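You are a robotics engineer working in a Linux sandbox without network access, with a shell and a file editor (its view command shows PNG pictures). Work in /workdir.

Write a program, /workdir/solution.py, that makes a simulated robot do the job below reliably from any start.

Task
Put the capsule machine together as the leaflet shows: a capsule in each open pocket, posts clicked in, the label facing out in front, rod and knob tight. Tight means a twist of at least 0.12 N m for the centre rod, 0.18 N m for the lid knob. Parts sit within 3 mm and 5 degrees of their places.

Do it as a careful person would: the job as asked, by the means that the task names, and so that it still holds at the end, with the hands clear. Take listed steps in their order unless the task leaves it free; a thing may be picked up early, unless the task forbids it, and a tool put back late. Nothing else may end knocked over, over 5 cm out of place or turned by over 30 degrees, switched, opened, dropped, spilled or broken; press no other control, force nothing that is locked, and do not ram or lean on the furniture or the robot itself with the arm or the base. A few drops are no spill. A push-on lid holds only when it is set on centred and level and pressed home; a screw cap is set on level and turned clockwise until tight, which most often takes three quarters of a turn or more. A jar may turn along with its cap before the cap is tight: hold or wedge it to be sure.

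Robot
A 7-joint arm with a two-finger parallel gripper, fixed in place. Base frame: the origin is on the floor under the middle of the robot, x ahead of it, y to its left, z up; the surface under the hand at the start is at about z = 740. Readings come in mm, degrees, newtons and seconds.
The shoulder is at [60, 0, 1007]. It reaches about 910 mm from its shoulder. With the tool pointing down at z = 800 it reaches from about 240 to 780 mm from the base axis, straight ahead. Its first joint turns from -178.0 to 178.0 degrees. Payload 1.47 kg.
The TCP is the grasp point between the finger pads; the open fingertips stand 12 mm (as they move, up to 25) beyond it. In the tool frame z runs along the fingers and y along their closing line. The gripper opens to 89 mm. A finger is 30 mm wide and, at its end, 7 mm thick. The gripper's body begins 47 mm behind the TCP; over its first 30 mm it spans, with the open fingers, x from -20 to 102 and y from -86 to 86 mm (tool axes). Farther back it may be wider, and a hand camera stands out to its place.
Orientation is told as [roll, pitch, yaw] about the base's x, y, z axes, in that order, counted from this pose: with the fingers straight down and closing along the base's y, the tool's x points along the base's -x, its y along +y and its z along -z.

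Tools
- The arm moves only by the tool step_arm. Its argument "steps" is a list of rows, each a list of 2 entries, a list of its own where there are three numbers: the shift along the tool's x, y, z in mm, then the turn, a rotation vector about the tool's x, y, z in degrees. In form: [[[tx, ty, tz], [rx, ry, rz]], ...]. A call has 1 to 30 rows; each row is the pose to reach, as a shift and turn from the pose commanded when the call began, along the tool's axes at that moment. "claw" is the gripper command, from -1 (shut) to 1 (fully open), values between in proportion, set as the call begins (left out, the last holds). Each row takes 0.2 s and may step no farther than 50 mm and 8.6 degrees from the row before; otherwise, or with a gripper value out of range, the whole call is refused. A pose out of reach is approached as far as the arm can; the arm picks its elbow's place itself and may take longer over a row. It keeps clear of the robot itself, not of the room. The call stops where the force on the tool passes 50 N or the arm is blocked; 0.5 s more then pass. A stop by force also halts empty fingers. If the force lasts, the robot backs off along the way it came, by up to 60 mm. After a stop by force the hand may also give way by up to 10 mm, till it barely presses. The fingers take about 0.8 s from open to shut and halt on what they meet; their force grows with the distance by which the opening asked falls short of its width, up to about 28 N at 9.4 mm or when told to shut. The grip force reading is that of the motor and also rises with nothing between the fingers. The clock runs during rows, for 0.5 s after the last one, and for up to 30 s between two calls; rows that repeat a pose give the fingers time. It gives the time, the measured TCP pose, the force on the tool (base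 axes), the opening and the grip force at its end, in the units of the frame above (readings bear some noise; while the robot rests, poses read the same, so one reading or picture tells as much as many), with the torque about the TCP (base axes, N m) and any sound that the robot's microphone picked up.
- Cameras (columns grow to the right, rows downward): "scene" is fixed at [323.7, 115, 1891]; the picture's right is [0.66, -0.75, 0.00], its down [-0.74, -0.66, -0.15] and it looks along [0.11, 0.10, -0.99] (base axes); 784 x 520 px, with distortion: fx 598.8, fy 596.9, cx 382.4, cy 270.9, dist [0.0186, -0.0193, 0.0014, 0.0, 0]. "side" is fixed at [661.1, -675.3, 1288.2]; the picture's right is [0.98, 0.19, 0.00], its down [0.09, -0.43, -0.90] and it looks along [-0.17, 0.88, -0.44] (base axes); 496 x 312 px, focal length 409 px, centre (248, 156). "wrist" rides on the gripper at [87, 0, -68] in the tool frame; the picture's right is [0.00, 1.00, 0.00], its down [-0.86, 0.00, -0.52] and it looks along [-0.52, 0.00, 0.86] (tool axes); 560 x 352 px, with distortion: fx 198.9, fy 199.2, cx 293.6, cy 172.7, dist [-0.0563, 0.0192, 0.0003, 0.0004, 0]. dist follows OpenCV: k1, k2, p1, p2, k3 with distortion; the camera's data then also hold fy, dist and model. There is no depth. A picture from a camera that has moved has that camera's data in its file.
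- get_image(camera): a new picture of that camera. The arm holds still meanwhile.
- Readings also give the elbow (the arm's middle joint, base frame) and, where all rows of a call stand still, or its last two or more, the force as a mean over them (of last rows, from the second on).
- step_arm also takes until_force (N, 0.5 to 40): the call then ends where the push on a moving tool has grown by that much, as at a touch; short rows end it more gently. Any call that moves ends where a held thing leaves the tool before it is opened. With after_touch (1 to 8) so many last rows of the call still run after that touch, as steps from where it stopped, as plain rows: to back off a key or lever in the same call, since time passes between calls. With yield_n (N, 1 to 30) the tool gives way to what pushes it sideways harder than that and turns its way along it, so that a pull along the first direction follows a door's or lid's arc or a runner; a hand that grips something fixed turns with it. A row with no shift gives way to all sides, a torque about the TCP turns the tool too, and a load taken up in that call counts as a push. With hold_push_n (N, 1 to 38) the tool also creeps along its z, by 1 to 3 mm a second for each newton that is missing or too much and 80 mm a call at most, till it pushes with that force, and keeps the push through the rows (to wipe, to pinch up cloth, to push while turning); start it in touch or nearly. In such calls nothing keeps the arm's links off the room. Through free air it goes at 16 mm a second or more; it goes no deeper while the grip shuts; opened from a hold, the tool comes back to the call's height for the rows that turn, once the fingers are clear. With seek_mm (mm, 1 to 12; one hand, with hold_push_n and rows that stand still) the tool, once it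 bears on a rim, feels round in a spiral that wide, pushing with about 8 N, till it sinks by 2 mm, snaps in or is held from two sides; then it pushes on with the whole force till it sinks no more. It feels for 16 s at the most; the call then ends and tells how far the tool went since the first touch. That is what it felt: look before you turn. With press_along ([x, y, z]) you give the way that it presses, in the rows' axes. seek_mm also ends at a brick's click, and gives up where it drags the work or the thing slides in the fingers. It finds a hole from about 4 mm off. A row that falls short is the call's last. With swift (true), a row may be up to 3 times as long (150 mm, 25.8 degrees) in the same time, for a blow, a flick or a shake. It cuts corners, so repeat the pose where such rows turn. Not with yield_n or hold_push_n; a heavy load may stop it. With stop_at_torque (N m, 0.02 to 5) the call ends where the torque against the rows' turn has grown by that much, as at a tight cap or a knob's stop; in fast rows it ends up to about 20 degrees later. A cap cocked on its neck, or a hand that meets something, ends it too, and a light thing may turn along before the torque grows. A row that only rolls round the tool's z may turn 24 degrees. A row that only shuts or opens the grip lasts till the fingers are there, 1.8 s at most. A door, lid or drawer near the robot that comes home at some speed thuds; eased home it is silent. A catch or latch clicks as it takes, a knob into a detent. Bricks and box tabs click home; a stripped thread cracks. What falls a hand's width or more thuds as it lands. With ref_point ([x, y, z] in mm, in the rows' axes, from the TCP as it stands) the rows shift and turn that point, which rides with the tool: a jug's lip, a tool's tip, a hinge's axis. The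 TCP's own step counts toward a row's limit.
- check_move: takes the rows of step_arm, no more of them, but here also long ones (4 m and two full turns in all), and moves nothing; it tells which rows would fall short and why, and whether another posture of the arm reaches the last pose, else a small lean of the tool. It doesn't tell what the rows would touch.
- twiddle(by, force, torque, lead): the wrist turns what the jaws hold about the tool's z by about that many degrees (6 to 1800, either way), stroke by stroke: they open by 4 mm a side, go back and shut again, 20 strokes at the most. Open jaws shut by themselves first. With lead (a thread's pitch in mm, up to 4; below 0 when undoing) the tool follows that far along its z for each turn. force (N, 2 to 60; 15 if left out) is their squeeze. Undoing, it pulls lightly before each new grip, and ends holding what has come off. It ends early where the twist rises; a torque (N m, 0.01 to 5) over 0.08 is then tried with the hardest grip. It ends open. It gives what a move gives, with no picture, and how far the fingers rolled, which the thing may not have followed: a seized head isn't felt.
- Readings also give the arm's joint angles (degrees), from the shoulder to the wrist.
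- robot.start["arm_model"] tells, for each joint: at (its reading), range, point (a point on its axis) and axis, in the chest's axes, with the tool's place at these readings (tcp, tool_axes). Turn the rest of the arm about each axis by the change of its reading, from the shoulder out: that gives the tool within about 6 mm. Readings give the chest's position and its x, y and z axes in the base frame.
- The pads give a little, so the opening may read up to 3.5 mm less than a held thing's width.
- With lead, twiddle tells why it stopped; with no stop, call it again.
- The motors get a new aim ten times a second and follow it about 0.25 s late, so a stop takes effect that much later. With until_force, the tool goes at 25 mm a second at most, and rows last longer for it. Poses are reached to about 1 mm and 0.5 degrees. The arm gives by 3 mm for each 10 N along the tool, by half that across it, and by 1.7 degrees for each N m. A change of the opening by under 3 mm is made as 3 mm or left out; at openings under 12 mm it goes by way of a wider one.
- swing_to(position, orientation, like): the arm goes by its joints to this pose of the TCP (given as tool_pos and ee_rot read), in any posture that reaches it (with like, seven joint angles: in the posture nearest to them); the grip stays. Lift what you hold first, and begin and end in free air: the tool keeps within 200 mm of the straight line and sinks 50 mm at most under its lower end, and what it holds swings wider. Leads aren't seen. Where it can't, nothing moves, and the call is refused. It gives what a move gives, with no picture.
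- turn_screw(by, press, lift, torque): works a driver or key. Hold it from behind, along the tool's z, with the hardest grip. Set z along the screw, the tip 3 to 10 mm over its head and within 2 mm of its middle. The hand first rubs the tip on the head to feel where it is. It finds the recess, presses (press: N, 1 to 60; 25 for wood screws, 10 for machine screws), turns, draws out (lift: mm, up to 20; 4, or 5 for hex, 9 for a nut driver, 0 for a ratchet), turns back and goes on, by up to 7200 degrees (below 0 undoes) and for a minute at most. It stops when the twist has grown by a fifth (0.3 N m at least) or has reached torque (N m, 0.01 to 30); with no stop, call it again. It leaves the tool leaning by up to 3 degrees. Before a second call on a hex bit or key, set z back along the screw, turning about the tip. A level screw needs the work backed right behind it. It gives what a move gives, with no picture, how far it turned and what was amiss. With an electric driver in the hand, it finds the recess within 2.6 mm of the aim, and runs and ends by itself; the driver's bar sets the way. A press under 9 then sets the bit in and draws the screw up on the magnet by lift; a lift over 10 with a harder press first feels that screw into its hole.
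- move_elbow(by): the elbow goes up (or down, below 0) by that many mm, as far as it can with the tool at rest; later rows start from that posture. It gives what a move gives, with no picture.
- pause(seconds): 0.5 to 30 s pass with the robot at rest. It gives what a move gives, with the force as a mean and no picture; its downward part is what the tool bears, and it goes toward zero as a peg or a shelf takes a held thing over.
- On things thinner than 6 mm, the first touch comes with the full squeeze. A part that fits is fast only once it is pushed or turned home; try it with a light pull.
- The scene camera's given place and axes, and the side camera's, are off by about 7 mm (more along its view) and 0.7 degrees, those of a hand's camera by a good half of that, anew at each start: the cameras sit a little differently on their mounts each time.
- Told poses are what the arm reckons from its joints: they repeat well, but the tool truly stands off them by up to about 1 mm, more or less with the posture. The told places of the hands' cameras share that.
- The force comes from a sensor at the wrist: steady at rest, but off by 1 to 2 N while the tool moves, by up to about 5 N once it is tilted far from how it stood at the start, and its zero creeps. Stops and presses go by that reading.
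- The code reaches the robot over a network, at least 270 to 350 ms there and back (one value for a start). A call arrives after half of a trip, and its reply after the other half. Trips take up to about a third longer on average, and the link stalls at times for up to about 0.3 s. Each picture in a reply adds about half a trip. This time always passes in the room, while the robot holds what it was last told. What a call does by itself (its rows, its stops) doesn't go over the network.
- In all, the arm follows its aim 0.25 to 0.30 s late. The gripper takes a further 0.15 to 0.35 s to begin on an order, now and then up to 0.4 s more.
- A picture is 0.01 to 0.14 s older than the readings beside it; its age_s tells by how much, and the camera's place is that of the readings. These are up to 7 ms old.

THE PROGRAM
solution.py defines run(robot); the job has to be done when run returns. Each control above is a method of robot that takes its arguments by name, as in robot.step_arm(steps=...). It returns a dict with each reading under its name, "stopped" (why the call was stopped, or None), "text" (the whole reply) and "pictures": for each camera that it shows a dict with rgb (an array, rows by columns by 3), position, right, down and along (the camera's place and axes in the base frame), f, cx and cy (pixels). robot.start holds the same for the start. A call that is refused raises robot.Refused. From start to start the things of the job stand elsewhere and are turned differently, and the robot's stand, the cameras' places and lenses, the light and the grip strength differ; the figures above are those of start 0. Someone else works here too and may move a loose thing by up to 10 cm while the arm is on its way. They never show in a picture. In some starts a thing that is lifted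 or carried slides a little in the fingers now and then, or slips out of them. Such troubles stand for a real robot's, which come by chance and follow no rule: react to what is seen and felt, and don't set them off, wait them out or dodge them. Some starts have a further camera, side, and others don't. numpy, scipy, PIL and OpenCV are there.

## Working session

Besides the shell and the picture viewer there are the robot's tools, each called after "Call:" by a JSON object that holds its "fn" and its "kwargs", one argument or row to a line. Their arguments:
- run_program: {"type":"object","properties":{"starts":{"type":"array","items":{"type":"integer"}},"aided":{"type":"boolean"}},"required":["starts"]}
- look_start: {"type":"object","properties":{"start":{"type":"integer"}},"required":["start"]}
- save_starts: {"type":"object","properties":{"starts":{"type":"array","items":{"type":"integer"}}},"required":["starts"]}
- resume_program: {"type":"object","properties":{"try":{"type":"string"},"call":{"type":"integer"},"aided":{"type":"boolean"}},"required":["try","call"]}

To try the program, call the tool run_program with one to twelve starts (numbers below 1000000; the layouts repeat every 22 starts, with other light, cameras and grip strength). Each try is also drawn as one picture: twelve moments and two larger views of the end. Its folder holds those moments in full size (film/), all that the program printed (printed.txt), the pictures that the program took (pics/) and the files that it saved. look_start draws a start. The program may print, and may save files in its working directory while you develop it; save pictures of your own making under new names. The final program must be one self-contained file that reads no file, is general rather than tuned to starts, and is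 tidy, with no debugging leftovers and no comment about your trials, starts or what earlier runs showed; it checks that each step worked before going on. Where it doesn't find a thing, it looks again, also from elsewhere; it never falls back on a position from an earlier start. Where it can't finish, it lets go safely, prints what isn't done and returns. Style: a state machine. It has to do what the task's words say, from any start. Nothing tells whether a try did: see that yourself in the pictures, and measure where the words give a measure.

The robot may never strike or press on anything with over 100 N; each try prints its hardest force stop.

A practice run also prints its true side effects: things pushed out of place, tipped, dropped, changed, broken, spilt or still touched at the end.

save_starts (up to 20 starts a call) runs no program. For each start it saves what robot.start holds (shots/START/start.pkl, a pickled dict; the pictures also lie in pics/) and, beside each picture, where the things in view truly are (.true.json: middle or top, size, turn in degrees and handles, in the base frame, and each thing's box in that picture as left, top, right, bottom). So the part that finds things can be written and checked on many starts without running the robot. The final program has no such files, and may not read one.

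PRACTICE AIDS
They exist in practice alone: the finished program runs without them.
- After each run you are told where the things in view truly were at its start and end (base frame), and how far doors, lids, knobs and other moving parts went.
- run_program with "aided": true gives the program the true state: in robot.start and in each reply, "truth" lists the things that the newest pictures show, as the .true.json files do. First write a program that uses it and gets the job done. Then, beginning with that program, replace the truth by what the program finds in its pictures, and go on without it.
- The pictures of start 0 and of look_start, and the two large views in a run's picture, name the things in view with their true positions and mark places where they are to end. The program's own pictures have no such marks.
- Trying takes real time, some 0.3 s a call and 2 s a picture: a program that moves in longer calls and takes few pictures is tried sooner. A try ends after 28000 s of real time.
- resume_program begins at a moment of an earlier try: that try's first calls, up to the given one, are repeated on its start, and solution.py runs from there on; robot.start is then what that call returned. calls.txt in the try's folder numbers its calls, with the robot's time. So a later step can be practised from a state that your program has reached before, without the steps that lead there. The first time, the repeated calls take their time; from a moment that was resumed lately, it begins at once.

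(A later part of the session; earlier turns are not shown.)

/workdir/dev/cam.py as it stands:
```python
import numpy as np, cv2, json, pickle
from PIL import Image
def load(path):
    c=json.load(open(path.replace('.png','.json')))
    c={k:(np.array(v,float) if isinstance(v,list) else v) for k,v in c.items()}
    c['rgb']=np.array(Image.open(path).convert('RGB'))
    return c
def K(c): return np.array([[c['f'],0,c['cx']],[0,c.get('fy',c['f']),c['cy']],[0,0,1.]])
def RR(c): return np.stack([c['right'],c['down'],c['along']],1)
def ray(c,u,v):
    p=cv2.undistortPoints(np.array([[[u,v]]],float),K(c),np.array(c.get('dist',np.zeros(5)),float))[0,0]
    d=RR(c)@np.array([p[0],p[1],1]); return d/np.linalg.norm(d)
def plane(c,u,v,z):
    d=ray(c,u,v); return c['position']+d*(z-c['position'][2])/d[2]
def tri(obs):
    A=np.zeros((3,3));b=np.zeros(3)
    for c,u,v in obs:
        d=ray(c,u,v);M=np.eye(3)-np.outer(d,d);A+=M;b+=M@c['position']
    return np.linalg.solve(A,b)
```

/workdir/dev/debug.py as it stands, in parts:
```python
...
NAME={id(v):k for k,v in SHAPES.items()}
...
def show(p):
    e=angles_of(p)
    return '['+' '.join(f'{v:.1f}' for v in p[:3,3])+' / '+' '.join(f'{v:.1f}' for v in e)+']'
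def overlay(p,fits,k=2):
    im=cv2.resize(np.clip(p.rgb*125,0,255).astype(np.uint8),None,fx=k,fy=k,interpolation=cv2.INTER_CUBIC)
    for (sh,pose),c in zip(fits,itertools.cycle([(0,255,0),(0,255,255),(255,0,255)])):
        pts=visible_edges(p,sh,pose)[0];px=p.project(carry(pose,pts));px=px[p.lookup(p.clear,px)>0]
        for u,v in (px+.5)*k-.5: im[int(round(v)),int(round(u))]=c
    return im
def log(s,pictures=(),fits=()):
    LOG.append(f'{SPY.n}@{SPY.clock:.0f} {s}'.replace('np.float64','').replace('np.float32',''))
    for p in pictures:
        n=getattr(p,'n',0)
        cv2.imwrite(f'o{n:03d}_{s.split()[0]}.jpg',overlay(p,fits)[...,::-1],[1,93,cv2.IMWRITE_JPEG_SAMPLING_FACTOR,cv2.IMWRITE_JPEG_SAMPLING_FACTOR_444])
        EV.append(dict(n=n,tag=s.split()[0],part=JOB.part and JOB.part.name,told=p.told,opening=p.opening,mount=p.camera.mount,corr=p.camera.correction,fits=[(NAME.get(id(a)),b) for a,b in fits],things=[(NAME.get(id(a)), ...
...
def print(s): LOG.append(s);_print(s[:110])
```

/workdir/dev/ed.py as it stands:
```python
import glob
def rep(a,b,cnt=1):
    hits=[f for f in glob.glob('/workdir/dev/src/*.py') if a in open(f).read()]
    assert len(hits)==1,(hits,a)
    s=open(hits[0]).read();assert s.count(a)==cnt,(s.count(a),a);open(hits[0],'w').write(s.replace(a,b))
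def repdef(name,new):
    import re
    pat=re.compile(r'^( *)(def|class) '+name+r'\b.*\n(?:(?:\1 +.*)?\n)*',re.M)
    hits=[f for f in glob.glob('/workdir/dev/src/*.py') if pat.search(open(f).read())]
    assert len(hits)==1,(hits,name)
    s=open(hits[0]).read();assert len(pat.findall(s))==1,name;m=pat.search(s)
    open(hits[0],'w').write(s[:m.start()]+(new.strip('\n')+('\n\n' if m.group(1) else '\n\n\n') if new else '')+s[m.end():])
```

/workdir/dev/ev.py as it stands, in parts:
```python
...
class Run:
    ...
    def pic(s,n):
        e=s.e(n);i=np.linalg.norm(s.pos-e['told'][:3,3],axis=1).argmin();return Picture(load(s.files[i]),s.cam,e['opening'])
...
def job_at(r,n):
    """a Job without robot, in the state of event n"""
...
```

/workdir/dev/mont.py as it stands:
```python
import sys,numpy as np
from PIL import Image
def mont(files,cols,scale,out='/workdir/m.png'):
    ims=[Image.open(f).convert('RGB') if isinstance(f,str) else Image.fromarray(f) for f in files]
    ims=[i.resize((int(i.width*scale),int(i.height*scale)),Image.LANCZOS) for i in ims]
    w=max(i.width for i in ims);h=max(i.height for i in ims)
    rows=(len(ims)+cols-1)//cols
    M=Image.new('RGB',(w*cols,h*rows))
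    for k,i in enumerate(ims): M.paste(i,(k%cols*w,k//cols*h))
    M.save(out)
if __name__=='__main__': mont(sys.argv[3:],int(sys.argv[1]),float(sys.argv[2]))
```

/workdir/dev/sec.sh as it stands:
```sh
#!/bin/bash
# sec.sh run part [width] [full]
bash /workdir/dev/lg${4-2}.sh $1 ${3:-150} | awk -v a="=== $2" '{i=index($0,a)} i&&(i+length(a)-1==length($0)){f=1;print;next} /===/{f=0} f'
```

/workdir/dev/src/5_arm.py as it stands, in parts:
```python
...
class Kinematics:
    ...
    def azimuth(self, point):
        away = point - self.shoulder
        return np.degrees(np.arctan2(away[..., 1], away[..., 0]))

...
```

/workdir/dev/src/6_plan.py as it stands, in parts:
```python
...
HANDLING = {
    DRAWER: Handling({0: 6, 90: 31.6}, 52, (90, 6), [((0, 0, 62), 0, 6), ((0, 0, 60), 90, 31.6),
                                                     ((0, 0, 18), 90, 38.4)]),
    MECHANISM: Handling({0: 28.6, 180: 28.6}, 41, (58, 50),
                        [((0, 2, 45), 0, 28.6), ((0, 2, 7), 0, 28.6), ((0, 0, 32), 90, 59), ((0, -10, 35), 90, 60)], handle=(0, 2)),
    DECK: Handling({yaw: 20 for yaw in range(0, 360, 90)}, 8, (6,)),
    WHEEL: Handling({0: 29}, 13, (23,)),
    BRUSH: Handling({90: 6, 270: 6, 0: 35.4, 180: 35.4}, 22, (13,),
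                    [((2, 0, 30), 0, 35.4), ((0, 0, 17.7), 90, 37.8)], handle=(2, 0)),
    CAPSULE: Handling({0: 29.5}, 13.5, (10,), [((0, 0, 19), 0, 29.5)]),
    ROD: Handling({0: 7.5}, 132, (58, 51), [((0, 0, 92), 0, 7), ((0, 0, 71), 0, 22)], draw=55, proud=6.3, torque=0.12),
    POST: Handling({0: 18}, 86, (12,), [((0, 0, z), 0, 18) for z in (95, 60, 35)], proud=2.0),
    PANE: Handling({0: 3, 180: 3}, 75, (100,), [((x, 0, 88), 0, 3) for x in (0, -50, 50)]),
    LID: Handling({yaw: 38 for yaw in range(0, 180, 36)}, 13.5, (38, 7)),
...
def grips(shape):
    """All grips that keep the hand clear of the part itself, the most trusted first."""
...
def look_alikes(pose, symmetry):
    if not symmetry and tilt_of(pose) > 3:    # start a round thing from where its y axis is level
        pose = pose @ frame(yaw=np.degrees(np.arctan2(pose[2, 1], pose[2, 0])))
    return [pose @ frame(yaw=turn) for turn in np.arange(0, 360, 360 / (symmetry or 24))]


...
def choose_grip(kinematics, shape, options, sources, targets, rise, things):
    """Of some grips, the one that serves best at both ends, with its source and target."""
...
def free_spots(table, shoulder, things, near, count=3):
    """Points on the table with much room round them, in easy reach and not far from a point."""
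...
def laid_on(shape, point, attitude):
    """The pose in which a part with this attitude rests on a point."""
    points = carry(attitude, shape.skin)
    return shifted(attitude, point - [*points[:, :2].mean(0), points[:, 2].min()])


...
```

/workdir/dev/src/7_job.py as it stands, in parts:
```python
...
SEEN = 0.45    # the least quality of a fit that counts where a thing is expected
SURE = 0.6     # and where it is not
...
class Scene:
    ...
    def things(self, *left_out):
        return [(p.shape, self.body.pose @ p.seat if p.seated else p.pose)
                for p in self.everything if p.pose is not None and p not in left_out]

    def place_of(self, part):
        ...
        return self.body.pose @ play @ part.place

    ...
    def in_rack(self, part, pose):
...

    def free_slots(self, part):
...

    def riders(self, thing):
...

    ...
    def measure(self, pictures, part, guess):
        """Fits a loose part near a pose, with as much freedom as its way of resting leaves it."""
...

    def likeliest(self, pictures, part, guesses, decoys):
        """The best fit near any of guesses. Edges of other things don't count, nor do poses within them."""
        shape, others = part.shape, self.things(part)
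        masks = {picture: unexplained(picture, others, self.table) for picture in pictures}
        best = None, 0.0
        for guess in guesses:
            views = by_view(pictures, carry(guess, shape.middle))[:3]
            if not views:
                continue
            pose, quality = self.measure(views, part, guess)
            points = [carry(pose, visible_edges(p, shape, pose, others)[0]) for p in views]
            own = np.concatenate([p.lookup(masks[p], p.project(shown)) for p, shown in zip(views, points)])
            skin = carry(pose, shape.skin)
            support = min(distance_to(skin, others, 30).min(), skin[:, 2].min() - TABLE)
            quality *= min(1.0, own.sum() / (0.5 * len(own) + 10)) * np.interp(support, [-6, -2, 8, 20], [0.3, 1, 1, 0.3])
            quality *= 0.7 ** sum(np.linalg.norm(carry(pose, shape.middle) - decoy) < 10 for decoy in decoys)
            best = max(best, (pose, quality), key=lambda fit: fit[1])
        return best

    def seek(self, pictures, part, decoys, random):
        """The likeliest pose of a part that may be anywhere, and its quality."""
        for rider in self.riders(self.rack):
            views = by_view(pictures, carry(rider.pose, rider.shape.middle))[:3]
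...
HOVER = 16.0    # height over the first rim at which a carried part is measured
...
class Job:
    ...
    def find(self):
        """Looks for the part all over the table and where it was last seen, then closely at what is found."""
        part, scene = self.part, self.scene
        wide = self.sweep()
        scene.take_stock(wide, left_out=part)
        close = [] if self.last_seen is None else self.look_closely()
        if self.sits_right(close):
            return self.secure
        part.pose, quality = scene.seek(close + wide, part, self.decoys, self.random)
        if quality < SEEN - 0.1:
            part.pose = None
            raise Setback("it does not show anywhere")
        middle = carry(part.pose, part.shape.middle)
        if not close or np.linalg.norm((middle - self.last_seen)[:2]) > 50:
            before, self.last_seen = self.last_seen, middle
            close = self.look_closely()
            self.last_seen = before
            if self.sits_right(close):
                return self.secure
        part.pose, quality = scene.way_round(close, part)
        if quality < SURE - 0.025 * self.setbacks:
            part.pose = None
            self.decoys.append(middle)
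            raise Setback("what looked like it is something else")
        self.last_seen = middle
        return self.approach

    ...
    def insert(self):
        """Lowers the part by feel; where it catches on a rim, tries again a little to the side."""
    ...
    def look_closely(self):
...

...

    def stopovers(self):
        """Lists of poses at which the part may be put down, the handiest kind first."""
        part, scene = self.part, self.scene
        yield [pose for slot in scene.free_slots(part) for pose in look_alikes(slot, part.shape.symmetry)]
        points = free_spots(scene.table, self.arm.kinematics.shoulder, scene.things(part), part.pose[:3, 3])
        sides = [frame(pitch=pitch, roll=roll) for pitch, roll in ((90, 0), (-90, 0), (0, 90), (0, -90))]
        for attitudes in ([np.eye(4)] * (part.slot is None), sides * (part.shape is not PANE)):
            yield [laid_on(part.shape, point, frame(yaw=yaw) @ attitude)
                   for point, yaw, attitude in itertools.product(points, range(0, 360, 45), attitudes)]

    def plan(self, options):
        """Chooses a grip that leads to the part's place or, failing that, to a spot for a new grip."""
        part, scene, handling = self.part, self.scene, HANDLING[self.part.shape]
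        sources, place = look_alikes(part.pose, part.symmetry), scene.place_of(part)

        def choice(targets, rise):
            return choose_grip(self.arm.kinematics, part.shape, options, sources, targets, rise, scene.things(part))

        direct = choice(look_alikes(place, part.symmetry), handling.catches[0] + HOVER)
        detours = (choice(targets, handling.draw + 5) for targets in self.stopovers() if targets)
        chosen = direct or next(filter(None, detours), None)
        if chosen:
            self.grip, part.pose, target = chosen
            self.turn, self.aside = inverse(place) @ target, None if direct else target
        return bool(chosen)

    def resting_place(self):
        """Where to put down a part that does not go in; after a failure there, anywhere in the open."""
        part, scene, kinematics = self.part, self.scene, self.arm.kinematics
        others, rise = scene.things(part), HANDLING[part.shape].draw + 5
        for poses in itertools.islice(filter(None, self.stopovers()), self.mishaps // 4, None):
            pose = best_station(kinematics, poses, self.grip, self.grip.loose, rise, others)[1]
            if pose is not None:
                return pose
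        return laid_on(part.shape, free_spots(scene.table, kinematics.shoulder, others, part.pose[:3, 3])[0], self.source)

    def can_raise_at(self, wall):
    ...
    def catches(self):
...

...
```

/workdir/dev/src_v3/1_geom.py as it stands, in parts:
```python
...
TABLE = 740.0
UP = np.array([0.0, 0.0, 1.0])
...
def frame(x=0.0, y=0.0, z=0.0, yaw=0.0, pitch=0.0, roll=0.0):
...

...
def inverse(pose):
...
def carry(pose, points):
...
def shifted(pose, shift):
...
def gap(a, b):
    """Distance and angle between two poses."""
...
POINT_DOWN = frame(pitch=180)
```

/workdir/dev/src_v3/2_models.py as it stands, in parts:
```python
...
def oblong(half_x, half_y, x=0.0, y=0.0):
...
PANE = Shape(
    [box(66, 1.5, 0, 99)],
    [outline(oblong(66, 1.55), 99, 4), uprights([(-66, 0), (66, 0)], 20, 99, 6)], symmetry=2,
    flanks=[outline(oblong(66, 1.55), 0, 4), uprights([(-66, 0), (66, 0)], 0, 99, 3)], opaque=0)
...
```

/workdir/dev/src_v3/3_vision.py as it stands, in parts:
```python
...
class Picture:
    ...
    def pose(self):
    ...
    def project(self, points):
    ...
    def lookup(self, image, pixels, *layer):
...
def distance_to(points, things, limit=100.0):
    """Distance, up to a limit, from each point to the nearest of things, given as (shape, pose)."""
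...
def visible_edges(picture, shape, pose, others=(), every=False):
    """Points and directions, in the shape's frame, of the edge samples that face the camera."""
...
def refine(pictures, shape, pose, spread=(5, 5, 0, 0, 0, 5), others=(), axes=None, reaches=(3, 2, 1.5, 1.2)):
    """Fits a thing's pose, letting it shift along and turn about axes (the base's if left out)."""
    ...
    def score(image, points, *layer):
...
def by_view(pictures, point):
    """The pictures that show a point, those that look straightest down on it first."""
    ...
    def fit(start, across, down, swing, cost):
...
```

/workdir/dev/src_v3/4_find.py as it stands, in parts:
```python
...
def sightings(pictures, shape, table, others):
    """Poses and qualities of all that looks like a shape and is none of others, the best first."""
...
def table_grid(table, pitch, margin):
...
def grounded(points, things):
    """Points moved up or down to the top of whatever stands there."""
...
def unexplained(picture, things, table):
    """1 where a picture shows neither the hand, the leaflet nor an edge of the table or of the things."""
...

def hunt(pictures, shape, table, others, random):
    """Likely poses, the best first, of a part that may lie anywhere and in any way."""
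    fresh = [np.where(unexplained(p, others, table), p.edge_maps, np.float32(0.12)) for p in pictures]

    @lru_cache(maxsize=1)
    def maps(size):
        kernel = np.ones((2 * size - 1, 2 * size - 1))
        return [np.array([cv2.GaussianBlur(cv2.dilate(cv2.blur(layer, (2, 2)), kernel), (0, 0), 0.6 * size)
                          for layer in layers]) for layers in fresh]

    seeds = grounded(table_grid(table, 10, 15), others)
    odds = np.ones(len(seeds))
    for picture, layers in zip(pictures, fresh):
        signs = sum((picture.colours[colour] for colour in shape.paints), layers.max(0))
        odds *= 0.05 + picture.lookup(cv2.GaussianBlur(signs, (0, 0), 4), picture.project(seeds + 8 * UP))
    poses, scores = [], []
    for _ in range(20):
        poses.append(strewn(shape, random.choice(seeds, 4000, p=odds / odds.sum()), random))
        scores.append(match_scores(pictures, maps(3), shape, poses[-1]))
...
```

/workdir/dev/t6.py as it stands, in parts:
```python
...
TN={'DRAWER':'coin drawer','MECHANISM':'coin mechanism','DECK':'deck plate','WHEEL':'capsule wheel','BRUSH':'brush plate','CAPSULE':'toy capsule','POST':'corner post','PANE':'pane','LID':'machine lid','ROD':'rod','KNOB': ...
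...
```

View /workdir/shots/1/pics/000_scene.png

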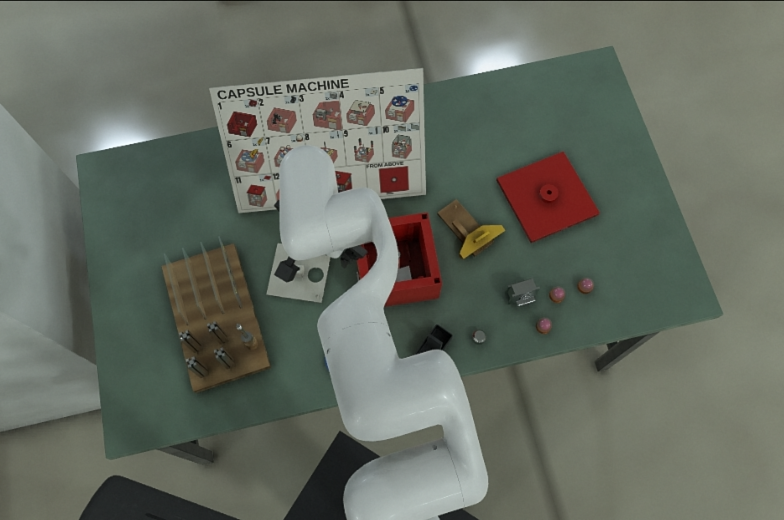

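```bash
cd /workdir && cat > /tmp/e5.py <<'EOF'
import sys; sys.path.insert(0,'/workdir/dev')
from ed import *
repdef('stopovers','''
    def stopovers(self):
        """Poses at which the part may be put down: in the rack, standing and lying."""
        part, scene, kinematics = self.part, self.scene, self.arm.kinematics
        slots = [pose for slot in scene.free_slots(part) for pose in look_alikes(slot, part.shape.symmetry)]
        points = free_spots(scene.table, kinematics.shoulder, scene.things(part), part.pose[:3, 3])
        standing = [laid_on(part.shape, point, frame(yaw=yaw)) for point in points for yaw in range(0, 360, 45)]
        lying = [laid_on(part.shape, point, frame(yaw=kinematics.azimuth(point) + yaw, pitch=90) @ frame(yaw=side))
                 for yaw, point, side in itertools.product((45, -45, 0, 90, -90), points, range(0, 360, 90))
                 if side * (part.shape.symmetry or 4) < 360]
        return slots, standing * (part.slot is None), lying * (part.shape is not PANE)
''')
repdef('plan','''
    def plan(self, options):
        """Chooses a grip that leads to the part's place or, failing that, to a spot for a better grip."""
        part, kinematics, handling = self.part, self.arm.kinematics, HANDLING[self.part.shape]
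        place, others = self.scene.place_of(part), self.scene.things(part)
        slots, standing, lying = self.stopovers()

        def choice(some, source, targets, rise=handling.draw + 5):
            return targets and choose_grip(kinematics, part.shape, some, look_alikes(source, part.symmetry),
                                           targets, rise, others)

        def upright_choice(some, source):
            return (choice(some, source, look_alikes(place, part.symmetry), handling.catches[0] + HOVER)
                    or choice(some, source, slots) or choice(some, source, standing))

        chosen = upright_choice(options, part.pose)
        if not chosen:
            options = [grip for grip in options if choice([grip], part.pose, look_alikes(part.pose, part.symmetry))]
            legs = (choice(options, part.pose, [pose]) for pose in lying)
            chosen = next((leg for leg in legs if leg and upright_choice(grips(part.shape), leg[2])), None)
        if chosen:
            self.grip, part.pose, target = chosen
            self.turn, self.aside = inverse(place) @ target, target if gap(place, target)[0] > 1 else None
            log(f"plan grip {show(self.grip.tool @ POINT_DOWN)} pinch {self.grip.pinch[[0, 2], 3].round()} {'' if self.aside is None else show(target)}")  #D
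        return bool(chosen)
''')
import re
s=open('/workdir/dev/src/6_plan.py').read()
s=re.sub(r'    if best\[1\]: log\(f"plan score.*\n','',s);open('/workdir/dev/src/6_plan.py','w').write(s)
rep('[((x, 0, 88), 0, 3) for x in (0, -50, 50)]),','''
                   [((x, 0, z), 0, 3) for x, z in [(0, 88), (-50, 88), (50, 88), *oblong(56, 12, y=44)]]),''')
rep('''(100,), \n''','''(100,),\n''')
rep('[((2, 0, 30), 0, 35.4), ((0, 0, 17.7), 90, 37.8)], handle=(2, 0)),','''[((2, 0, 30), 0, 35.4), ((0, 0, 17.7), 90, 37.8), ((12, 50, 7), 0, 13), ((12, -50, 7), 0, 13)],
                    handle=(2, 0)),''')
rep('[((0, 0, 19), 0, 29.5)]),','[((0, 0, 19), 0, 29.5), ((0, 0, 8), 0, 31)]),')
rep('''                        [((0, 2, 45), 0, 28.6), ((0, 2, 7), 0, 28.6), ((0, 0, 32), 90, 59), ((0, -10, 35), 90, 60)], handle=(0, 2)),''','''                        [((0, 2, 45), 0, 28.6), ((0, 2, 7), 0, 28.6), ((0, 0, 32), 90, 59), ((0, -10, 35), 90, 60)],
                        handle=(0, 2)),''')
EOF
python3 /tmp/e5.py; cd dev; (python3 t8.py 45,46 "lid knob" down +x > /tmp/a.txt 2>&1; python3 t8.py 45,46,48 "post 1" down +x >> /tmp/a.txt 2>&1;  python3 t8.py 45,46,48 "centre rod" +x >> /tmp/a.txt 2>&1;  python3 t8.py 45,46 "capsule 1" +x down >> /tmp/a.txt 2>&1) & (python3 t8.py 45,46 "coin drawer" +x +y down > /tmp/b.txt 2>&1; python3 t8.py 46 "coin mechanism" down >> /tmp/b.txt 2>&1; python3 t8.py 45 "brush plate" down >> /tmp/b.txt 2>&1 ); wait; cat /tmp/a.txt /tmp/b.txt
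```

```text
45 lid knob down r442: [h60>h30 w28 z7 a0 i3] up=[-1  0  0] [h0>h90 w28 z15 a-9 i6] OK (19s)
45 lid knob +x r386: [h0>h90 w28 z15 a-9 i6] OK (8s)
46 lid knob down r537: [h60>h30 w28 z7 a0 i3] up=[-1  0  0] [h0>h90 w28 z15 a-9 i6] OK (18s)
46 lid knob +x r579: [h0>h90 w28 z15 a-9 i6] OK (7s)
45 post 1 down r410: [h90>h0 w18 z35 a-9 i6] up=[-1  0  0] [h0>h90 w18 z95 a9 i6] OK (10s)
45 post 1 +x r434: [h0>h90 w18 z95 a-9 i6] OK (0s)
46 post 1 down r339: [h75>h15 w18 z35 a9 i6] up=[-1  0  0] [h0>h90 w18 z60 a-9 i6] OK (8s)
46 post 1 +x r313: [h0>h90 w18 z60 a-9 i6] OK (1s)
48 post 1 down r474: [h90>h0 w18 z35 a-9 i6] up=[-1  0  0] [h15>h75 w18 z60 a-9 i6] OK (10s)
48 post 1 +x r479: [h0>h90 w18 z95 a-9 i6] OK (1s)
45 centre rod +x r401: [h60>h30 w7 z92 a-9 i6] OK (1s)
46 centre rod +x r398: [h0>h90 w22 z71 a0 i7] up=[0 0 1] [h0>h0 w8 z146 a0 i14] OK (1s)
48 centre rod +x r341: [h60>h30 w7 z92 a-9 i6] OK (1s)
45 capsule 1 +x r641: [h0>h90 w30 z19 a9 i6] OK (5s)
45 capsule 1 down r612: [h60>h30 w31 z8 a0 i3] up=[-1  0  0] [h0>h90 w30 z19 a-9 i6] OK (10s)
46 capsule 1 +x r641: [h15>h75 w30 z19 a9 i6] OK (3s)
46 capsule 1 down r589: NONE (12s)
45 coin drawer +x r381: [h0>h0 w6 z62 a-9 i6] up=[-1  0  0] [h15>h75 w6 z62 a0 i7] up=[0 0 1] [h0>h0 w6 z64 a0 i12] OK (5s)
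45 coin drawer +y r326: [h0>h0 w38 z18 a-9 i6] up=[0 1 0] [h15>h75 w32 z60 a0 i13] up=[0 0 1] [h0>h0 w6 z64 a0 i12] OK (9s)
45 coin drawer down r366: [h45>h45 w38 z18 a9 i6] up=[0 1 0] [h15>h75 w32 z60 a0 i13] up=[0 0 1] [h0>h0 w6 z64 a0 i12] OK (11s)
46 coin drawer +x r432: [h0>h0 w6 z62 a9 i6] up=[-1  0  0] [h15>h75 w6 z62 a0 i7] up=[0 0 1] [h0>h0 w6 z64 a0 i12] OK (2s)
46 coin drawer +y r405: [h0>h0 w38 z18 a-9 i6] up=[0 1 0] [h30>h60 w32 z60 a0 i13] up=[0 0 1] [h0>h0 w6 z64 a0 i12] OK (5s)
46 coin drawer down r365: NONE (0s)
46 coin mechanism down r687: [h60>h30 w60 z35 a-9 i6] up=[ 0 -1  0] [h15>h75 w60 z35 a0 i13] up=[0 0 1] [h0>h0 w29 z50 a0 i8] OK (10s)
45 brush plate down r601: NONE (1s)
```

```bash
cd /workdir/dev; cat > t9.py <<'EOF'
# list search events with truth
from t6 import *
def events(batch,starts=None):
    for d in sorted(glob.glob(f'/workdir/runs/{batch}_start*')):
        name=d.split('/')[-1]
        if starts and name.split('start')[1] not in starts: continue
        try: r=Run(name)
        except Exception: continue
        i=0
        while i<len(r.ev):
            e=r.ev[i]
            if e['tag']!='search': i+=1;continue
            k=i
            while k<len(r.ev) and r.ev[k]['tag']=='search' and k-i<6 and (len(r.ev[k]['fits'])==len(e['fits'])) and (not e['fits'] or np.allclose(r.ev[k]['fits'][0][1],e['fits'][0][1])): k+=1
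            yield name,r,r.ev[i:k];i=k
def truth_for(j,evs):
    """true entries of this kind that are not explained by other parts"""
    nm=TN[NAME[id(j.part.shape)]];out={}
    for e in evs:
        T=e['truth'];T=T['things'] if isinstance(T,dict) else T
        for t in T or []:
            if nm in t['name'] and all(np.linalg.norm(carry(p,s.middle)-t['centre'])>9 for s,p in j.scene.things(j.part) if s is j.part.shape): out[tuple(np.round(np.array(t['centre'])/4))]=t
    return list(out.values())
if __name__=='__main__':
    for name,r,evs in events(sys.argv[1],sys.argv[2:]):
        e=evs[0];j=job_at(r,e['n']);T=truth_for(j,evs);c=carry(e['fits'][0][1],j.part.shape.middle) if e['fits'] else np.zeros(3)
        print(name[9:],e['n'],e['part'][:12],len(evs),[(np.round(t['centre']).astype(int).tolist(),int(t['tilt']),int(np.linalg.norm(t['centre']-c))) for t in T])
EOF
python3 t9.py 020
```

```text
36 275 post 1 6 []
36 297 post 1 6 []
36 318 post 1 6 []
36 342 post 1 6 []
36 376 post 1 6 []
36 482 post 3 6 [([347, 241, 806], 0, 450)]
36 501 post 3 6 [([347, 241, 806], 0, 438)]
36 524 post 3 6 [([347, 241, 806], 0, 403)]
36 545 post 3 6 [([347, 241, 806], 0, 473)]
36 564 post 3 6 [([347, 241, 806], 0, 458)]
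36 594 post 3 6 [([347, 241, 806], 0, 427)]
36 748 lid 6 [([606, -546, 753], 0, 1)]
36 883 lid 6 [([420, -526, 753], 0, 1)]
36 926 lid knob 6 []
36 958 lid knob 6 []
36 985 lid knob 6 []
36 1011 lid knob 6 []
36 1037 lid knob 6 []
36 1058 lid knob 6 []
39 69 deck plate 6 [([608, 56, 754], 0, 0)]
39 569 plain pane 3 6 [([595, 168, 797], 7, 19)]
39 592 plain pane 3 6 [([595, 154, 797], 7, 304)]
39 613 plain pane 3 6 [([595, 154, 797], 7, 364)]
39 639 plain pane 3 6 [([595, 154, 797], 7, 348)]
41 156 capsule 2 6 [([505, -663, 16], 0, 1323)]
41 168 capsule 2 6 [([505, -663, 16], 0, 1323)]
41 181 capsule 2 6 [([505, -663, 16], 0, 1322)]
41 194 capsule 2 6 [([505, -663, 16], 0, 1194)]
41 212 capsule 2 6 [([505, -663, 16], 0, 1323)]
41 225 capsule 2 6 [([505, -663, 16], 0, 1298)]
41 380 post 3 6 [([468, 511, 796], 0, 0)]
41 403 post 3 6 [([392, 493, 749], 90, 2)]
41 443 post 3 6 [([37, 616, 749], 90, 1)]
41 475 post 3 6 [([220, 507, 806], 0, 371)]
41 494 post 3 6 [([220, 507, 806], 0, 496)]
41 515 post 3 6 [([220, 507, 806], 0, 509)]
41 639 plain pane 2 6 [([306, 658, 804], 28, 316)]
41 662 plain pane 2 6 [([306, 658, 804], 28, 217)]
41 680 plain pane 2 6 [([306, 658, 804], 28, 267)]
41 700 plain pane 2 6 [([306, 658, 804], 28, 302)]
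41 721 plain pane 2 6 [([306, 658, 804], 28, 234)]
41 739 plain pane 2 6 [([306, 658, 804], 28, 269)]
41 761 plain pane 3 6 [([296, 678, 797], 7, 284), ([306, 658, 804], 29, 268)]
41 782 plain pane 3 6 [([296, 678, 797], 7, 286), ([306, 658, 804], 29, 271)]
41 804 plain pane 3 6 [([296, 678, 797], 7, 341), ([306, 658, 804], 29, 323)]
41 828 plain pane 3 6 [([296, 678, 797], 7, 368), ([306, 658, 804], 29, 349)]
42 34 coin mechani 3 [([320, -286, 769], 0, 376)]
42 46 coin mechani 3 [([320, -286, 769], 0, 803)]
42 58 coin mechani 3 [([320, -286, 769], 0, 333)]
42 70 coin mechani 3 [([320, -286, 769], 0, 14)]
42 176 capsule 1 6 [([509, -495, 756], 0, 1)]
42 408 post 3 6 [([482, 194, 818], 0, 0)]
42 467 post 4 6 []
42 519 front pane 6 [([561, 118, 797], 7, 204)]
42 531 front pane 6 [([561, 118, 797], 7, 17)]
42 550 front pane 6 [([561, 118, 797], 7, 16)]
42 575 front pane 6 [([561, 118, 797], 7, 282)]
42 599 front pane 6 [([561, 118, 797], 7, 17)]
42 617 front pane 6 [([561, 118, 797], 7, 21)]
42 653 plain pane 1 6 [([561, 157, 797], 5, 42), ([562, 128, 797], 7, 15)]
42 675 plain pane 1 6 [([561, 156, 797], 7, 32), ([562, 128, 797], 7, 38)]
42 687 plain pane 1 6 [([561, 156, 797], 7, 48), ([562, 128, 797], 7, 41)]
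42 699 plain pane 1 6 [([561, 156, 797], 7, 30), ([562, 128, 797], 7, 8)]
42 723 plain pane 1 6 [([561, 156, 797], 7, 37), ([562, 127, 797], 7, 20)]
42 745 plain pane 1 6 [([561, 153, 797], 7, 38), ([562, 125, 797], 7, 64)]
43 168 capsule 3 6 [([379, -425, 756], 0, 0)]
43 349 post 4 6 []
43 373 post 4 6 []
43 394 post 4 6 []
43 415 post 4 6 []
43 436 post 4 6 []
43 457 post 4 6 []
43 499 front pane 6 [([551, 132, 797], 7, 17)]
43 522 front pane 6 [([550, 131, 797], 7, 33)]
43 535 front pane 6 [([550, 131, 797], 7, 13)]
43 838 plain pane 1 6 [([550, 154, 797], 7, 295), ([532, 444, 741], 90, 3)]
43 857 plain pane 1 6 [([550, 154, 797], 7, 296), ([532, 444, 741], 90, 2)]
43 870 plain pane 1 6 [([550, 154, 797], 7, 296), ([532, 444, 741], 90, 2)]
43 883 plain pane 1 6 [([550, 154, 797], 7, 296), ([532, 444, 741], 90, 2)]
43 896 plain pane 1 6 [([550, 154, 797], 7, 296), ([532, 444, 741], 90, 3)]
43 909 plain pane 1 6 [([550, 154, 797], 7, 296), ([532, 444, 741], 90, 2)]
43 931 plain pane 2 6 [([551, 183, 797], 7, 253), ([550, 154, 797], 7, 282)]
43 949 plain pane 2 6 [([551, 183, 797], 7, 241), ([550, 154, 797], 7, 270)]
43 967 plain pane 2 6 [([551, 183, 797], 7, 229), ([550, 154, 797], 7, 258)]
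43 985 plain pane 2 6 [([551, 183, 797], 7, 257), ([550, 154, 797], 7, 286)]
43 1003 plain pane 2 6 [([551, 183, 797], 7, 255), ([550, 154, 797], 7, 284)]
43 1021 plain pane 2 6 [([551, 183, 797], 7, 374), ([550, 154, 797], 7, 402)]
44 351 post 4 6 []
44 364 post 4 6 []
44 383 post 4 6 []
44 402 post 4 6 []
44 414 post 4 6 []
44 426 post 4 6 []
46 526 lid 6 [([701, -123, 753], 0, 0)]
47 538 lid 6 [([697, 21, 753], 0, 0)]
47 675 lid 6 [([670, -103, 753], 0, 0)]
55 388 front pane 6 [([318, 570, 797], 7, 22)]
55 400 front pane 6 [([318, 570, 797], 7, 16)]
55 482 plain pane 3 6 [([316, 568, 797], 7, 60)]
55 501 plain pane 3 6 [([316, 568, 797], 7, 378)]
55 521 plain pane 3 6 [([316, 568, 797], 7, 103)]
55 539 plain pane 3 6 [([316, 568, 797], 7, 96)]
55 551 plain pane 3 6 [([316, 568, 797], 7, 46)]
55 569 plain pane 3 6 [([316, 568, 797], 7, 45)]
57 129 capsule 1 6 [([342, -411, 756], 0, 1)]
```

```bash
cd /workdir && for a in "43 post 4" "44 post 4" "42 post 4"; do set -- $a; echo "## $1"; bash dev/sec.sh 020_start$1 "$2 $3" 120 | head -24; done
```

```text
## 43
329@820 === post 4
333@828 close q .98 change [.1 -.1 0 / 0 0 .2] at [380.7 252.6 750 / 0 0 177.5]
337@836 grip w 18 F [1, -.7, -.3] miss [-.3  .3 -.2]
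338@838   ! step_arm the held thing left the tool
post 4: it slipped out of the fingers
353@862 search .55 [598.9 -71.7 749.6 / -87.5 6.8 103.2]
363@894 placed q .31 [-.5 0 0 / 0 0 .1]
363@894 confirm .26 [485.2 -92.8 759 / 94.9 1.2 107.3]
post 4: what looked like it is something else
377@921 search .56 [562.7 -485.8 759.1 / 71 27.8 134.2]
386@952 confirm .29 [639.6 -411.8 788.1 / -106 9.2 133.3]
post 4: what looked like it is something else
398@973 search .53 [536.3 -510.9 749.6 / -79.8 -29 -48.9]
407@1003 confirm .33 [626 -431.2 748.6 / 84 -16.9 -48]
post 4: what looked like it is something else
419@1026 search .48 [649 -404.3 755.7 / -92 -3.6 135.2]
428@1055 confirm .37 [642.2 -413.7 752.9 / -88.9 -7.1 133.4]
post 4: what looked like it is something else
440@1078 search .60 [567.8 -412.4 840.4 / 161.9 29.9 134.1]
449@1104 confirm .21 [632 -431.6 746.4 / -19 28.2 124.8]
post 4: what looked like it is something else
461@1126 search .53 [625 -415.8 766.7 / -101.2 -64.5 147.8]
470@1154 confirm .50 [549.6 -500.5 752.9 / 73.4 89.7 116.6]
470@1154 slide 10 hindrance 40 to [483 -522.1 752.9 / 73.4 89.7 116.6]
## 44
339@802 === post 4
343@809 close q .48 change [-6.7 -.4 0 / 0 0 .3] at [146.8 528 750 / 0 0 -139.5]
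post 4: it is not where it was seen
355@830 search .57 [141.7 523.6 871.1 / -179.8 .1 -140.8]
355@830 confirm .39 [139.4 523.3 759.1 / 0 0 -140]
post 4: what looked like it is something else
368@867 search .42 [570.4 544.7 777 / 99.3 -35.2 39.2]
374@892 confirm .38 [579.5 554.1 764.7 / 96.4 -20.8 38.9]
post 4: what looked like it is something else
387@915 search .50 [778.6 349.7 751.1 / 87.6 36.7 -133.6]
394@940 confirm .53 [782.5 354.9 756.7 / -96 -59.8 47.1]
post 4: there is no way to grip it
406@961 search .16 [141.8 523.4 750 / 0 0 40.4]
post 4: it does not show anywhere
418@990 search .23 [764.7 377.6 745.3 / 106.9 5.3 -136.5]
post 4: it does not show anywhere
430@1018 search .24 [853.4 284.9 732.9 / 86.3 5.5 -136.7]
post 4: it does not show anywhere
430@1018 SKIPPED post 4
## 42
445@1095 === post 4
449@1101 close q .97 change [-.2 .4 0 / 0 0 -.2] at [385.6 230.2 750 / 0 0 -179.8]
453@1110 grip w 18 F [.1, -.8, -.3] miss [ .1 -.4  .5]
456@1117   ! step_arm heard: thud | the held thing left the tool
post 4: it slipped out of the fingers
471@1142 placed q .00 [0 0 2 / 0 0 0]
471@1142 search .96 [580.9 43.7 739.8 / 0 0 -91.2]
471@1142 confirm .94 [580.9 43.8 739.8 / 0 0 -91.3]
473@1157 close q 1.00 change [.5 .2 0 / 0 0 -.1] at [580.4 43.7 739.8 / 0 0 178.6]
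477@1165 grip w 18 F [0, -.5, 0] miss [-.1 -.3 -. ]
482@1173 inhand q .47 [-.1 0 0 / 0 0 0] slid q .90 [0 0 -1.7 / 0 0 0] w 18.0
484@1179 sunk [.2 .7 2.2 / .2 0 0] F [-.6, -.8, .6]
488@1184 placed q 1.00 [.5 -.5 0 / 0 0 -.3]
491@1192 top 1.4 F [-.4, -.8, .9] lean 0
495@1197   ! step_arm heard: snap
495@1197 press F [-5.3, .9, 15.2] 964.6 heard: thudheard: snap
497@1200 top .2 F [-.2, -.7, .7] lean 0
```

```bash
cd /workdir && cat > /tmp/e6.py <<'EOF'
import sys; sys.path.insert(0,'/workdir/dev')
from ed import *
repdef('likeliest','''
    def likeliest(self, pictures, part, guesses, decoys):
        """The best fit near any of guesses. Edges of other things don't count, nor do poses within them."""
        shape, others = part.shape, self.things(part)
        masks = {picture: unexplained(picture, others, self.table) for picture in pictures}
        best = None, 0.0
        for guess in guesses:
            views = by_view(pictures, carry(guess, shape.middle))[:3]
            if not views:
                continue
            pose, quality = self.measure(views, part, guess)
            points = [carry(pose, visible_edges(p, shape, pose, others)[0]) for p in views]
            own = np.concatenate([p.lookup(masks[p], p.project(shown)) for p, shown in zip(views, points)])
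            quality *= min(1.0, own.sum() / (0.5 * len(own) + 10))
            if not self.in_rack(part, pose) and gap(pose, self.place_of(part))[0] > 10:
                skin = carry(pose, shape.skin)
                support = min(distance_to(skin, others, 30).min(), skin[:, 2].min() - TABLE)
                quality *= np.interp(support, [-6, -2, 8, 20], [0.3, 1, 1, 0.3])
            quality *= 0.7 ** sum(np.linalg.norm(carry(pose, shape.middle) - decoy) < 10 for decoy in decoys)
            best = max(best, (pose, quality), key=lambda fit: fit[1])
        return best
''')
repdef('seek','''
    def seek(self, close, wide, part, near, decoys, random):
        """The likeliest pose of a part that may be anywhere, but most likely near a point, and its quality."""
        pictures = close + wide
        for rider in self.riders(self.rack):
            views = by_view(pictures, carry(rider.pose, rider.shape.middle))[:3]
            pose, quality = self.measure(views, rider, rider.pose) if views and rider is not part else (None, 0.0)
            if quality > SEEN and self.in_rack(rider, pose):
                rider.pose = pose
        shape, others = part.shape, self.things(part)
        guesses = [shifted(self.place_of(part), HANDLING[shape].proud * UP), *self.free_slots(part)]
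        if part.pose is not None:
            guesses.append(part.pose)
        if part.slot is None:
            guesses += [pose for pose, _ in sightings(pictures, shape, self.table, others)[:3]]
        pose, quality = self.likeliest(pictures, part, guesses, decoys)
        trail = f"{quality:.2f}"  #D
        grid = table_grid(self.table, 10, 15)
        nearby = [(close, grid[np.linalg.norm((grid - near)[:, :2], axis=1) < 150])] if close else []
        for views, seeds in (*nearby, (wide, grid)):
            if quality < 0.75 and len(seeds):
                hunted = self.likeliest(pictures, part, hunt(views, shape, seeds, self.table, others, random), decoys)
                trail += f" {hunted[1]:.2f}"  #D
                pose, quality = hunted if hunted[1] > quality + 0.05 else (pose, quality)
        log(f"search {trail} {pose is not None and show(pose)}", pictures, [(shape, pose)] * (pose is not None))  #D
        return pose, quality
''')
rep('def hunt(pictures, shape, table, others, random):','def hunt(pictures, shape, seeds, table, others, random):')
rep('of a part that may lie anywhere and in any way."""','of a part that may lie at any of seeds and in any way."""')
rep('seeds = grounded(table_grid(table, 10, 15), others)','seeds = grounded(seeds, others)')
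rep('''        close = [] if self.last_seen is None else self.look_closely()
''','''        if self.last_seen is None:
            glimpses = sightings(wide, part.shape, scene.table, scene.things(part))
            self.last_seen = glimpses[0][0][:3, 3] if glimpses else None
        close = [] if self.last_seen is None else self.look_closely()
''')
rep('scene.seek(close + wide, part, self.decoys, self.random)','scene.seek(close, wide, part, self.last_seen, self.decoys, self.random)')
rep('if quality < SURE - 0.025 * self.setbacks:','if quality < SURE - 0.01 * self.setbacks:')
EOF
python3 /tmp/e6.py; cd dev; cat > t10.py <<'EOF'
# search benchmark: t10.py batch start:n ...
from t9 import *
import ev
want=[a.split(':') for a in sys.argv[2:]]
for name,r,evs in events(sys.argv[1],[w[0] for w in want]):
    e=evs[0]
    if [name.split('start')[1],str(e['n'])] not in want and [name.split('start')[1]] not in want: continue
    j=job_at(r,e['n']);T=truth_for(j,evs);P=[r.pic(x['n']) for x in evs];t0=time.time();L=[];ev.log=lambda s,*a:L.append(s)
    j.part.pose=None
    pose,q=j.scene.seek(P[:-3],P[-3:],j.part,e['last_seen'],[],j.random)
    c=carry(pose,j.part.shape.middle) if pose is not None else np.zeros(3)
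    print(name[9:],e['n'],e['part'][:12],L[-1],[(int(t['tilt']),int(np.linalg.norm(t['centre']-c))) for t in T],f'{time.time()-t0:.0f}s',flush=True)
EOF
(python3 t10.py 020 36:275 36:482 39:569 39:592 41:380 41:403 41:443 41:475 41:639 41:662 41:680 > /tmp/a.txt 2>&1 & python3 t10.py 020 42:467 42:519 42:531 43:349 43:499 43:522 43:838 44:351 55:388 55:400 > /tmp/b.txt 2>&1; wait; cat /tmp/a.txt /tmp/b.txt)
```

```text
Traceback (most recent call last):
  File "/workdir/dev/t10.py", line 10, in <module>
    pose,q=j.scene.seek(P[:-3],P[-3:],j.part,e['last_seen'],[],j.random)
                                             ~^^^^^^^^^^^^^
KeyError: 'last_seen'
Traceback (most recent call last):
  File "/workdir/dev/t10.py", line 10, in <module>
    pose,q=j.scene.seek(P[:-3],P[-3:],j.part,e['last_seen'],[],j.random)
                                             ~^^^^^^^^^^^^^
KeyError: 'last_seen'
```

```bash
cd /workdir/dev; sed -i "s/e\['last_seen'\]/e.get('last_seen',carry(P[0].told,[0,-25,250]))/" t10.py
(python3 t10.py 020 36:275 36:482 39:569 39:592 41:380 41:403 41:443 41:475 41:639 41:662 41:680 > /tmp/a.txt 2>&1 & python3 t10.py 020 42:467 42:519 42:531 43:349 43:499 43:522 43:838 44:351 55:388 55:400 > /tmp/b.txt 2>&1; wait; cat /tmp/a.txt /tmp/b.txt)
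```

```text
36 275 post 1 search 0.79 [285.4 192.4 750.0 / 0.0 0.0 -7.1] [] 2s
36 482 post 3 search 0.95 [347.0 240.6 750.0 / 0.0 0.0 -7.7] [(0, 0)] 2s
39 569 plain pane 3 search 0.83 [594.1 175.4 748.1 / 7.6 -0.0 1.4] [(7, 1)] 2s
39 592 plain pane 3 search 0.88 [595.1 146.4 748.1 / -7.7 -0.0 1.4] [(7, 0)] 2s
41 380 post 3 search 0.33 0.86 [468.4 510.5 741.6 / 0.0 0.0 -44.5] [(0, 1)] 8s
41 403 post 3 search 0.20 0.78 [447.4 492.1 750.6 / -90.0 10.5 90.9] [(90, 2)] 6s
41 443 post 3 search 0.24 0.79 [36.4 670.8 750.1 / -90.3 -2.2 179.8] [(90, 1)] 6s
41 475 post 3 search 0.86 [219.8 506.7 750.0 / 0.0 0.0 44.4] [(0, 0)] 1s
41 639 plain pane 2 search 0.46 0.54 0.52 [319.4 642.5 766.8 / -27.3 1.2 44.4] [(28, 7)] 13s
41 662 plain pane 2 search 0.35 0.55 0.47 [278.5 599.4 774.2 / 96.0 2.4 44.7] [(28, 100)] 14s
41 680 plain pane 2 search 0.32 0.51 0.49 [320.4 640.8 765.5 / 28.0 -1.7 -135.9] [(28, 5)] 14s
42 467 post 4 search 0.17 0.96 [580.9 43.6 739.6 / 0.0 0.0 88.3] [] 8s
42 519 front pane search 0.78 [561.5 126.6 748.1 / 7.9 0.0 0.3] [(7, 1)] 1s
42 531 front pane search 0.86 [561.2 127.0 748.1 / 8.1 0.0 0.3] [(7, 2)] 1s
43 349 post 4 search 0.97 [380.3 252.6 750.0 / 0.0 0.0 -3.5] [] 2s
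43 499 front pane search 0.82 [550.9 138.7 748.1 / 7.1 -0.0 -2.8] [(7, 0)] 1s
43 522 front pane search 0.86 [551.5 138.8 748.1 / 7.8 -0.0 -2.9] [(7, 1)] 1s
43 838 plain pane 1 search 0.85 [549.6 151.6 748.0 / -5.3 -0.0 -3.4] [(7, 2), (90, 293)] 1s
44 351 post 4 search 0.91 [142.0 523.4 750.0 / 0.0 0.0 40.3] [] 1s
55 388 front pane search 0.85 [310.7 574.5 748.1 / 8.0 0.0 60.1] [(7, 1)] 1s
55 400 front pane search 0.82 [311.3 573.7 748.1 / 7.5 0.0 60.1] [(7, 1)] 1s
```

```bash
cd /workdir/dev; cat > /tmp/q.py <<'EOF'
import sys; sys.path.insert(0,'/workdir/dev')
from t9 import *
ims=[]
for name,r,evs in events('020',['41']):
    e=evs[0]
    if e['n'] not in(639,662,680): continue
    j=job_at(r,e['n']);T=truth_for(j,evs);P=[r.pic(x['n']) for x in evs];t=T[0];sc=j.scene
    for rider in sc.riders(sc.rack):
        if rider is j.part: continue
        views = by_view(P, carry(rider.pose, rider.shape.middle))[:3];p,q=sc.measure(views,rider,rider.pose);print(rider.name,show(p),q);rider.pose=p
    pose=frame(*t['centre'],44.4,0,-t['tilt'])@frame(z=-49.5);print(show(pose))
    m=sc.measure(P[:3],j.part,pose);print(show(m[0]),m[1]);m2=sc.likeliest(P,j.part,[pose],[]);print(show(m2[0]),m2[1],refine(P[:3],PANE,pose,(1,1,1,1,1,1),sc.things(j.part),reaches=(1.5,1.2))[1])
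    if e['n']==639: ims=[overlay(p,[(PANE,pose)],3)[150:750,500:1250] for p in P[:3]]
cv2.imwrite('/workdir/m.png',np.hstack(ims)[...,::-1])
EOF
python3 /tmp/q.py
```

```text
plain pane 3 [298.5 675.9 748.0 / -4.8 0.0 44.6] 0.6284722222222222
[322.3 641.4 760.3 / -28.0 0.0 44.4]
[321.4 640.2 762.0 / -28.2 1.5 44.4] 0.7715736040609137
[320.7 640.5 765.7 / -29.2 1.6 44.1] 0.5125272228008712 0.7614213197969543
plain pane 3 [297.5 676.9 748.0 / -4.1 -0.0 44.7] 0.625
[322.3 641.4 760.3 / -28.0 0.0 44.4]
[321.4 640.7 764.6 / -28.7 1.5 44.6] 0.700507614213198
[321.0 640.2 763.7 / -28.4 1.9 44.2] 0.5825274839539082 0.6869712351945855
plain pane 3 [299.3 675.3 748.0 / -5.3 0.0 44.7] 0.5416666666666666
[322.3 641.4 760.3 / -28.0 0.0 44.4]
[321.1 640.2 762.7 / -27.9 1.9 44.4] 0.7868020304568528
[321.5 640.4 762.9 / -28.1 1.4 44.4] 0.5803864295909783 0.7597292724196277
```

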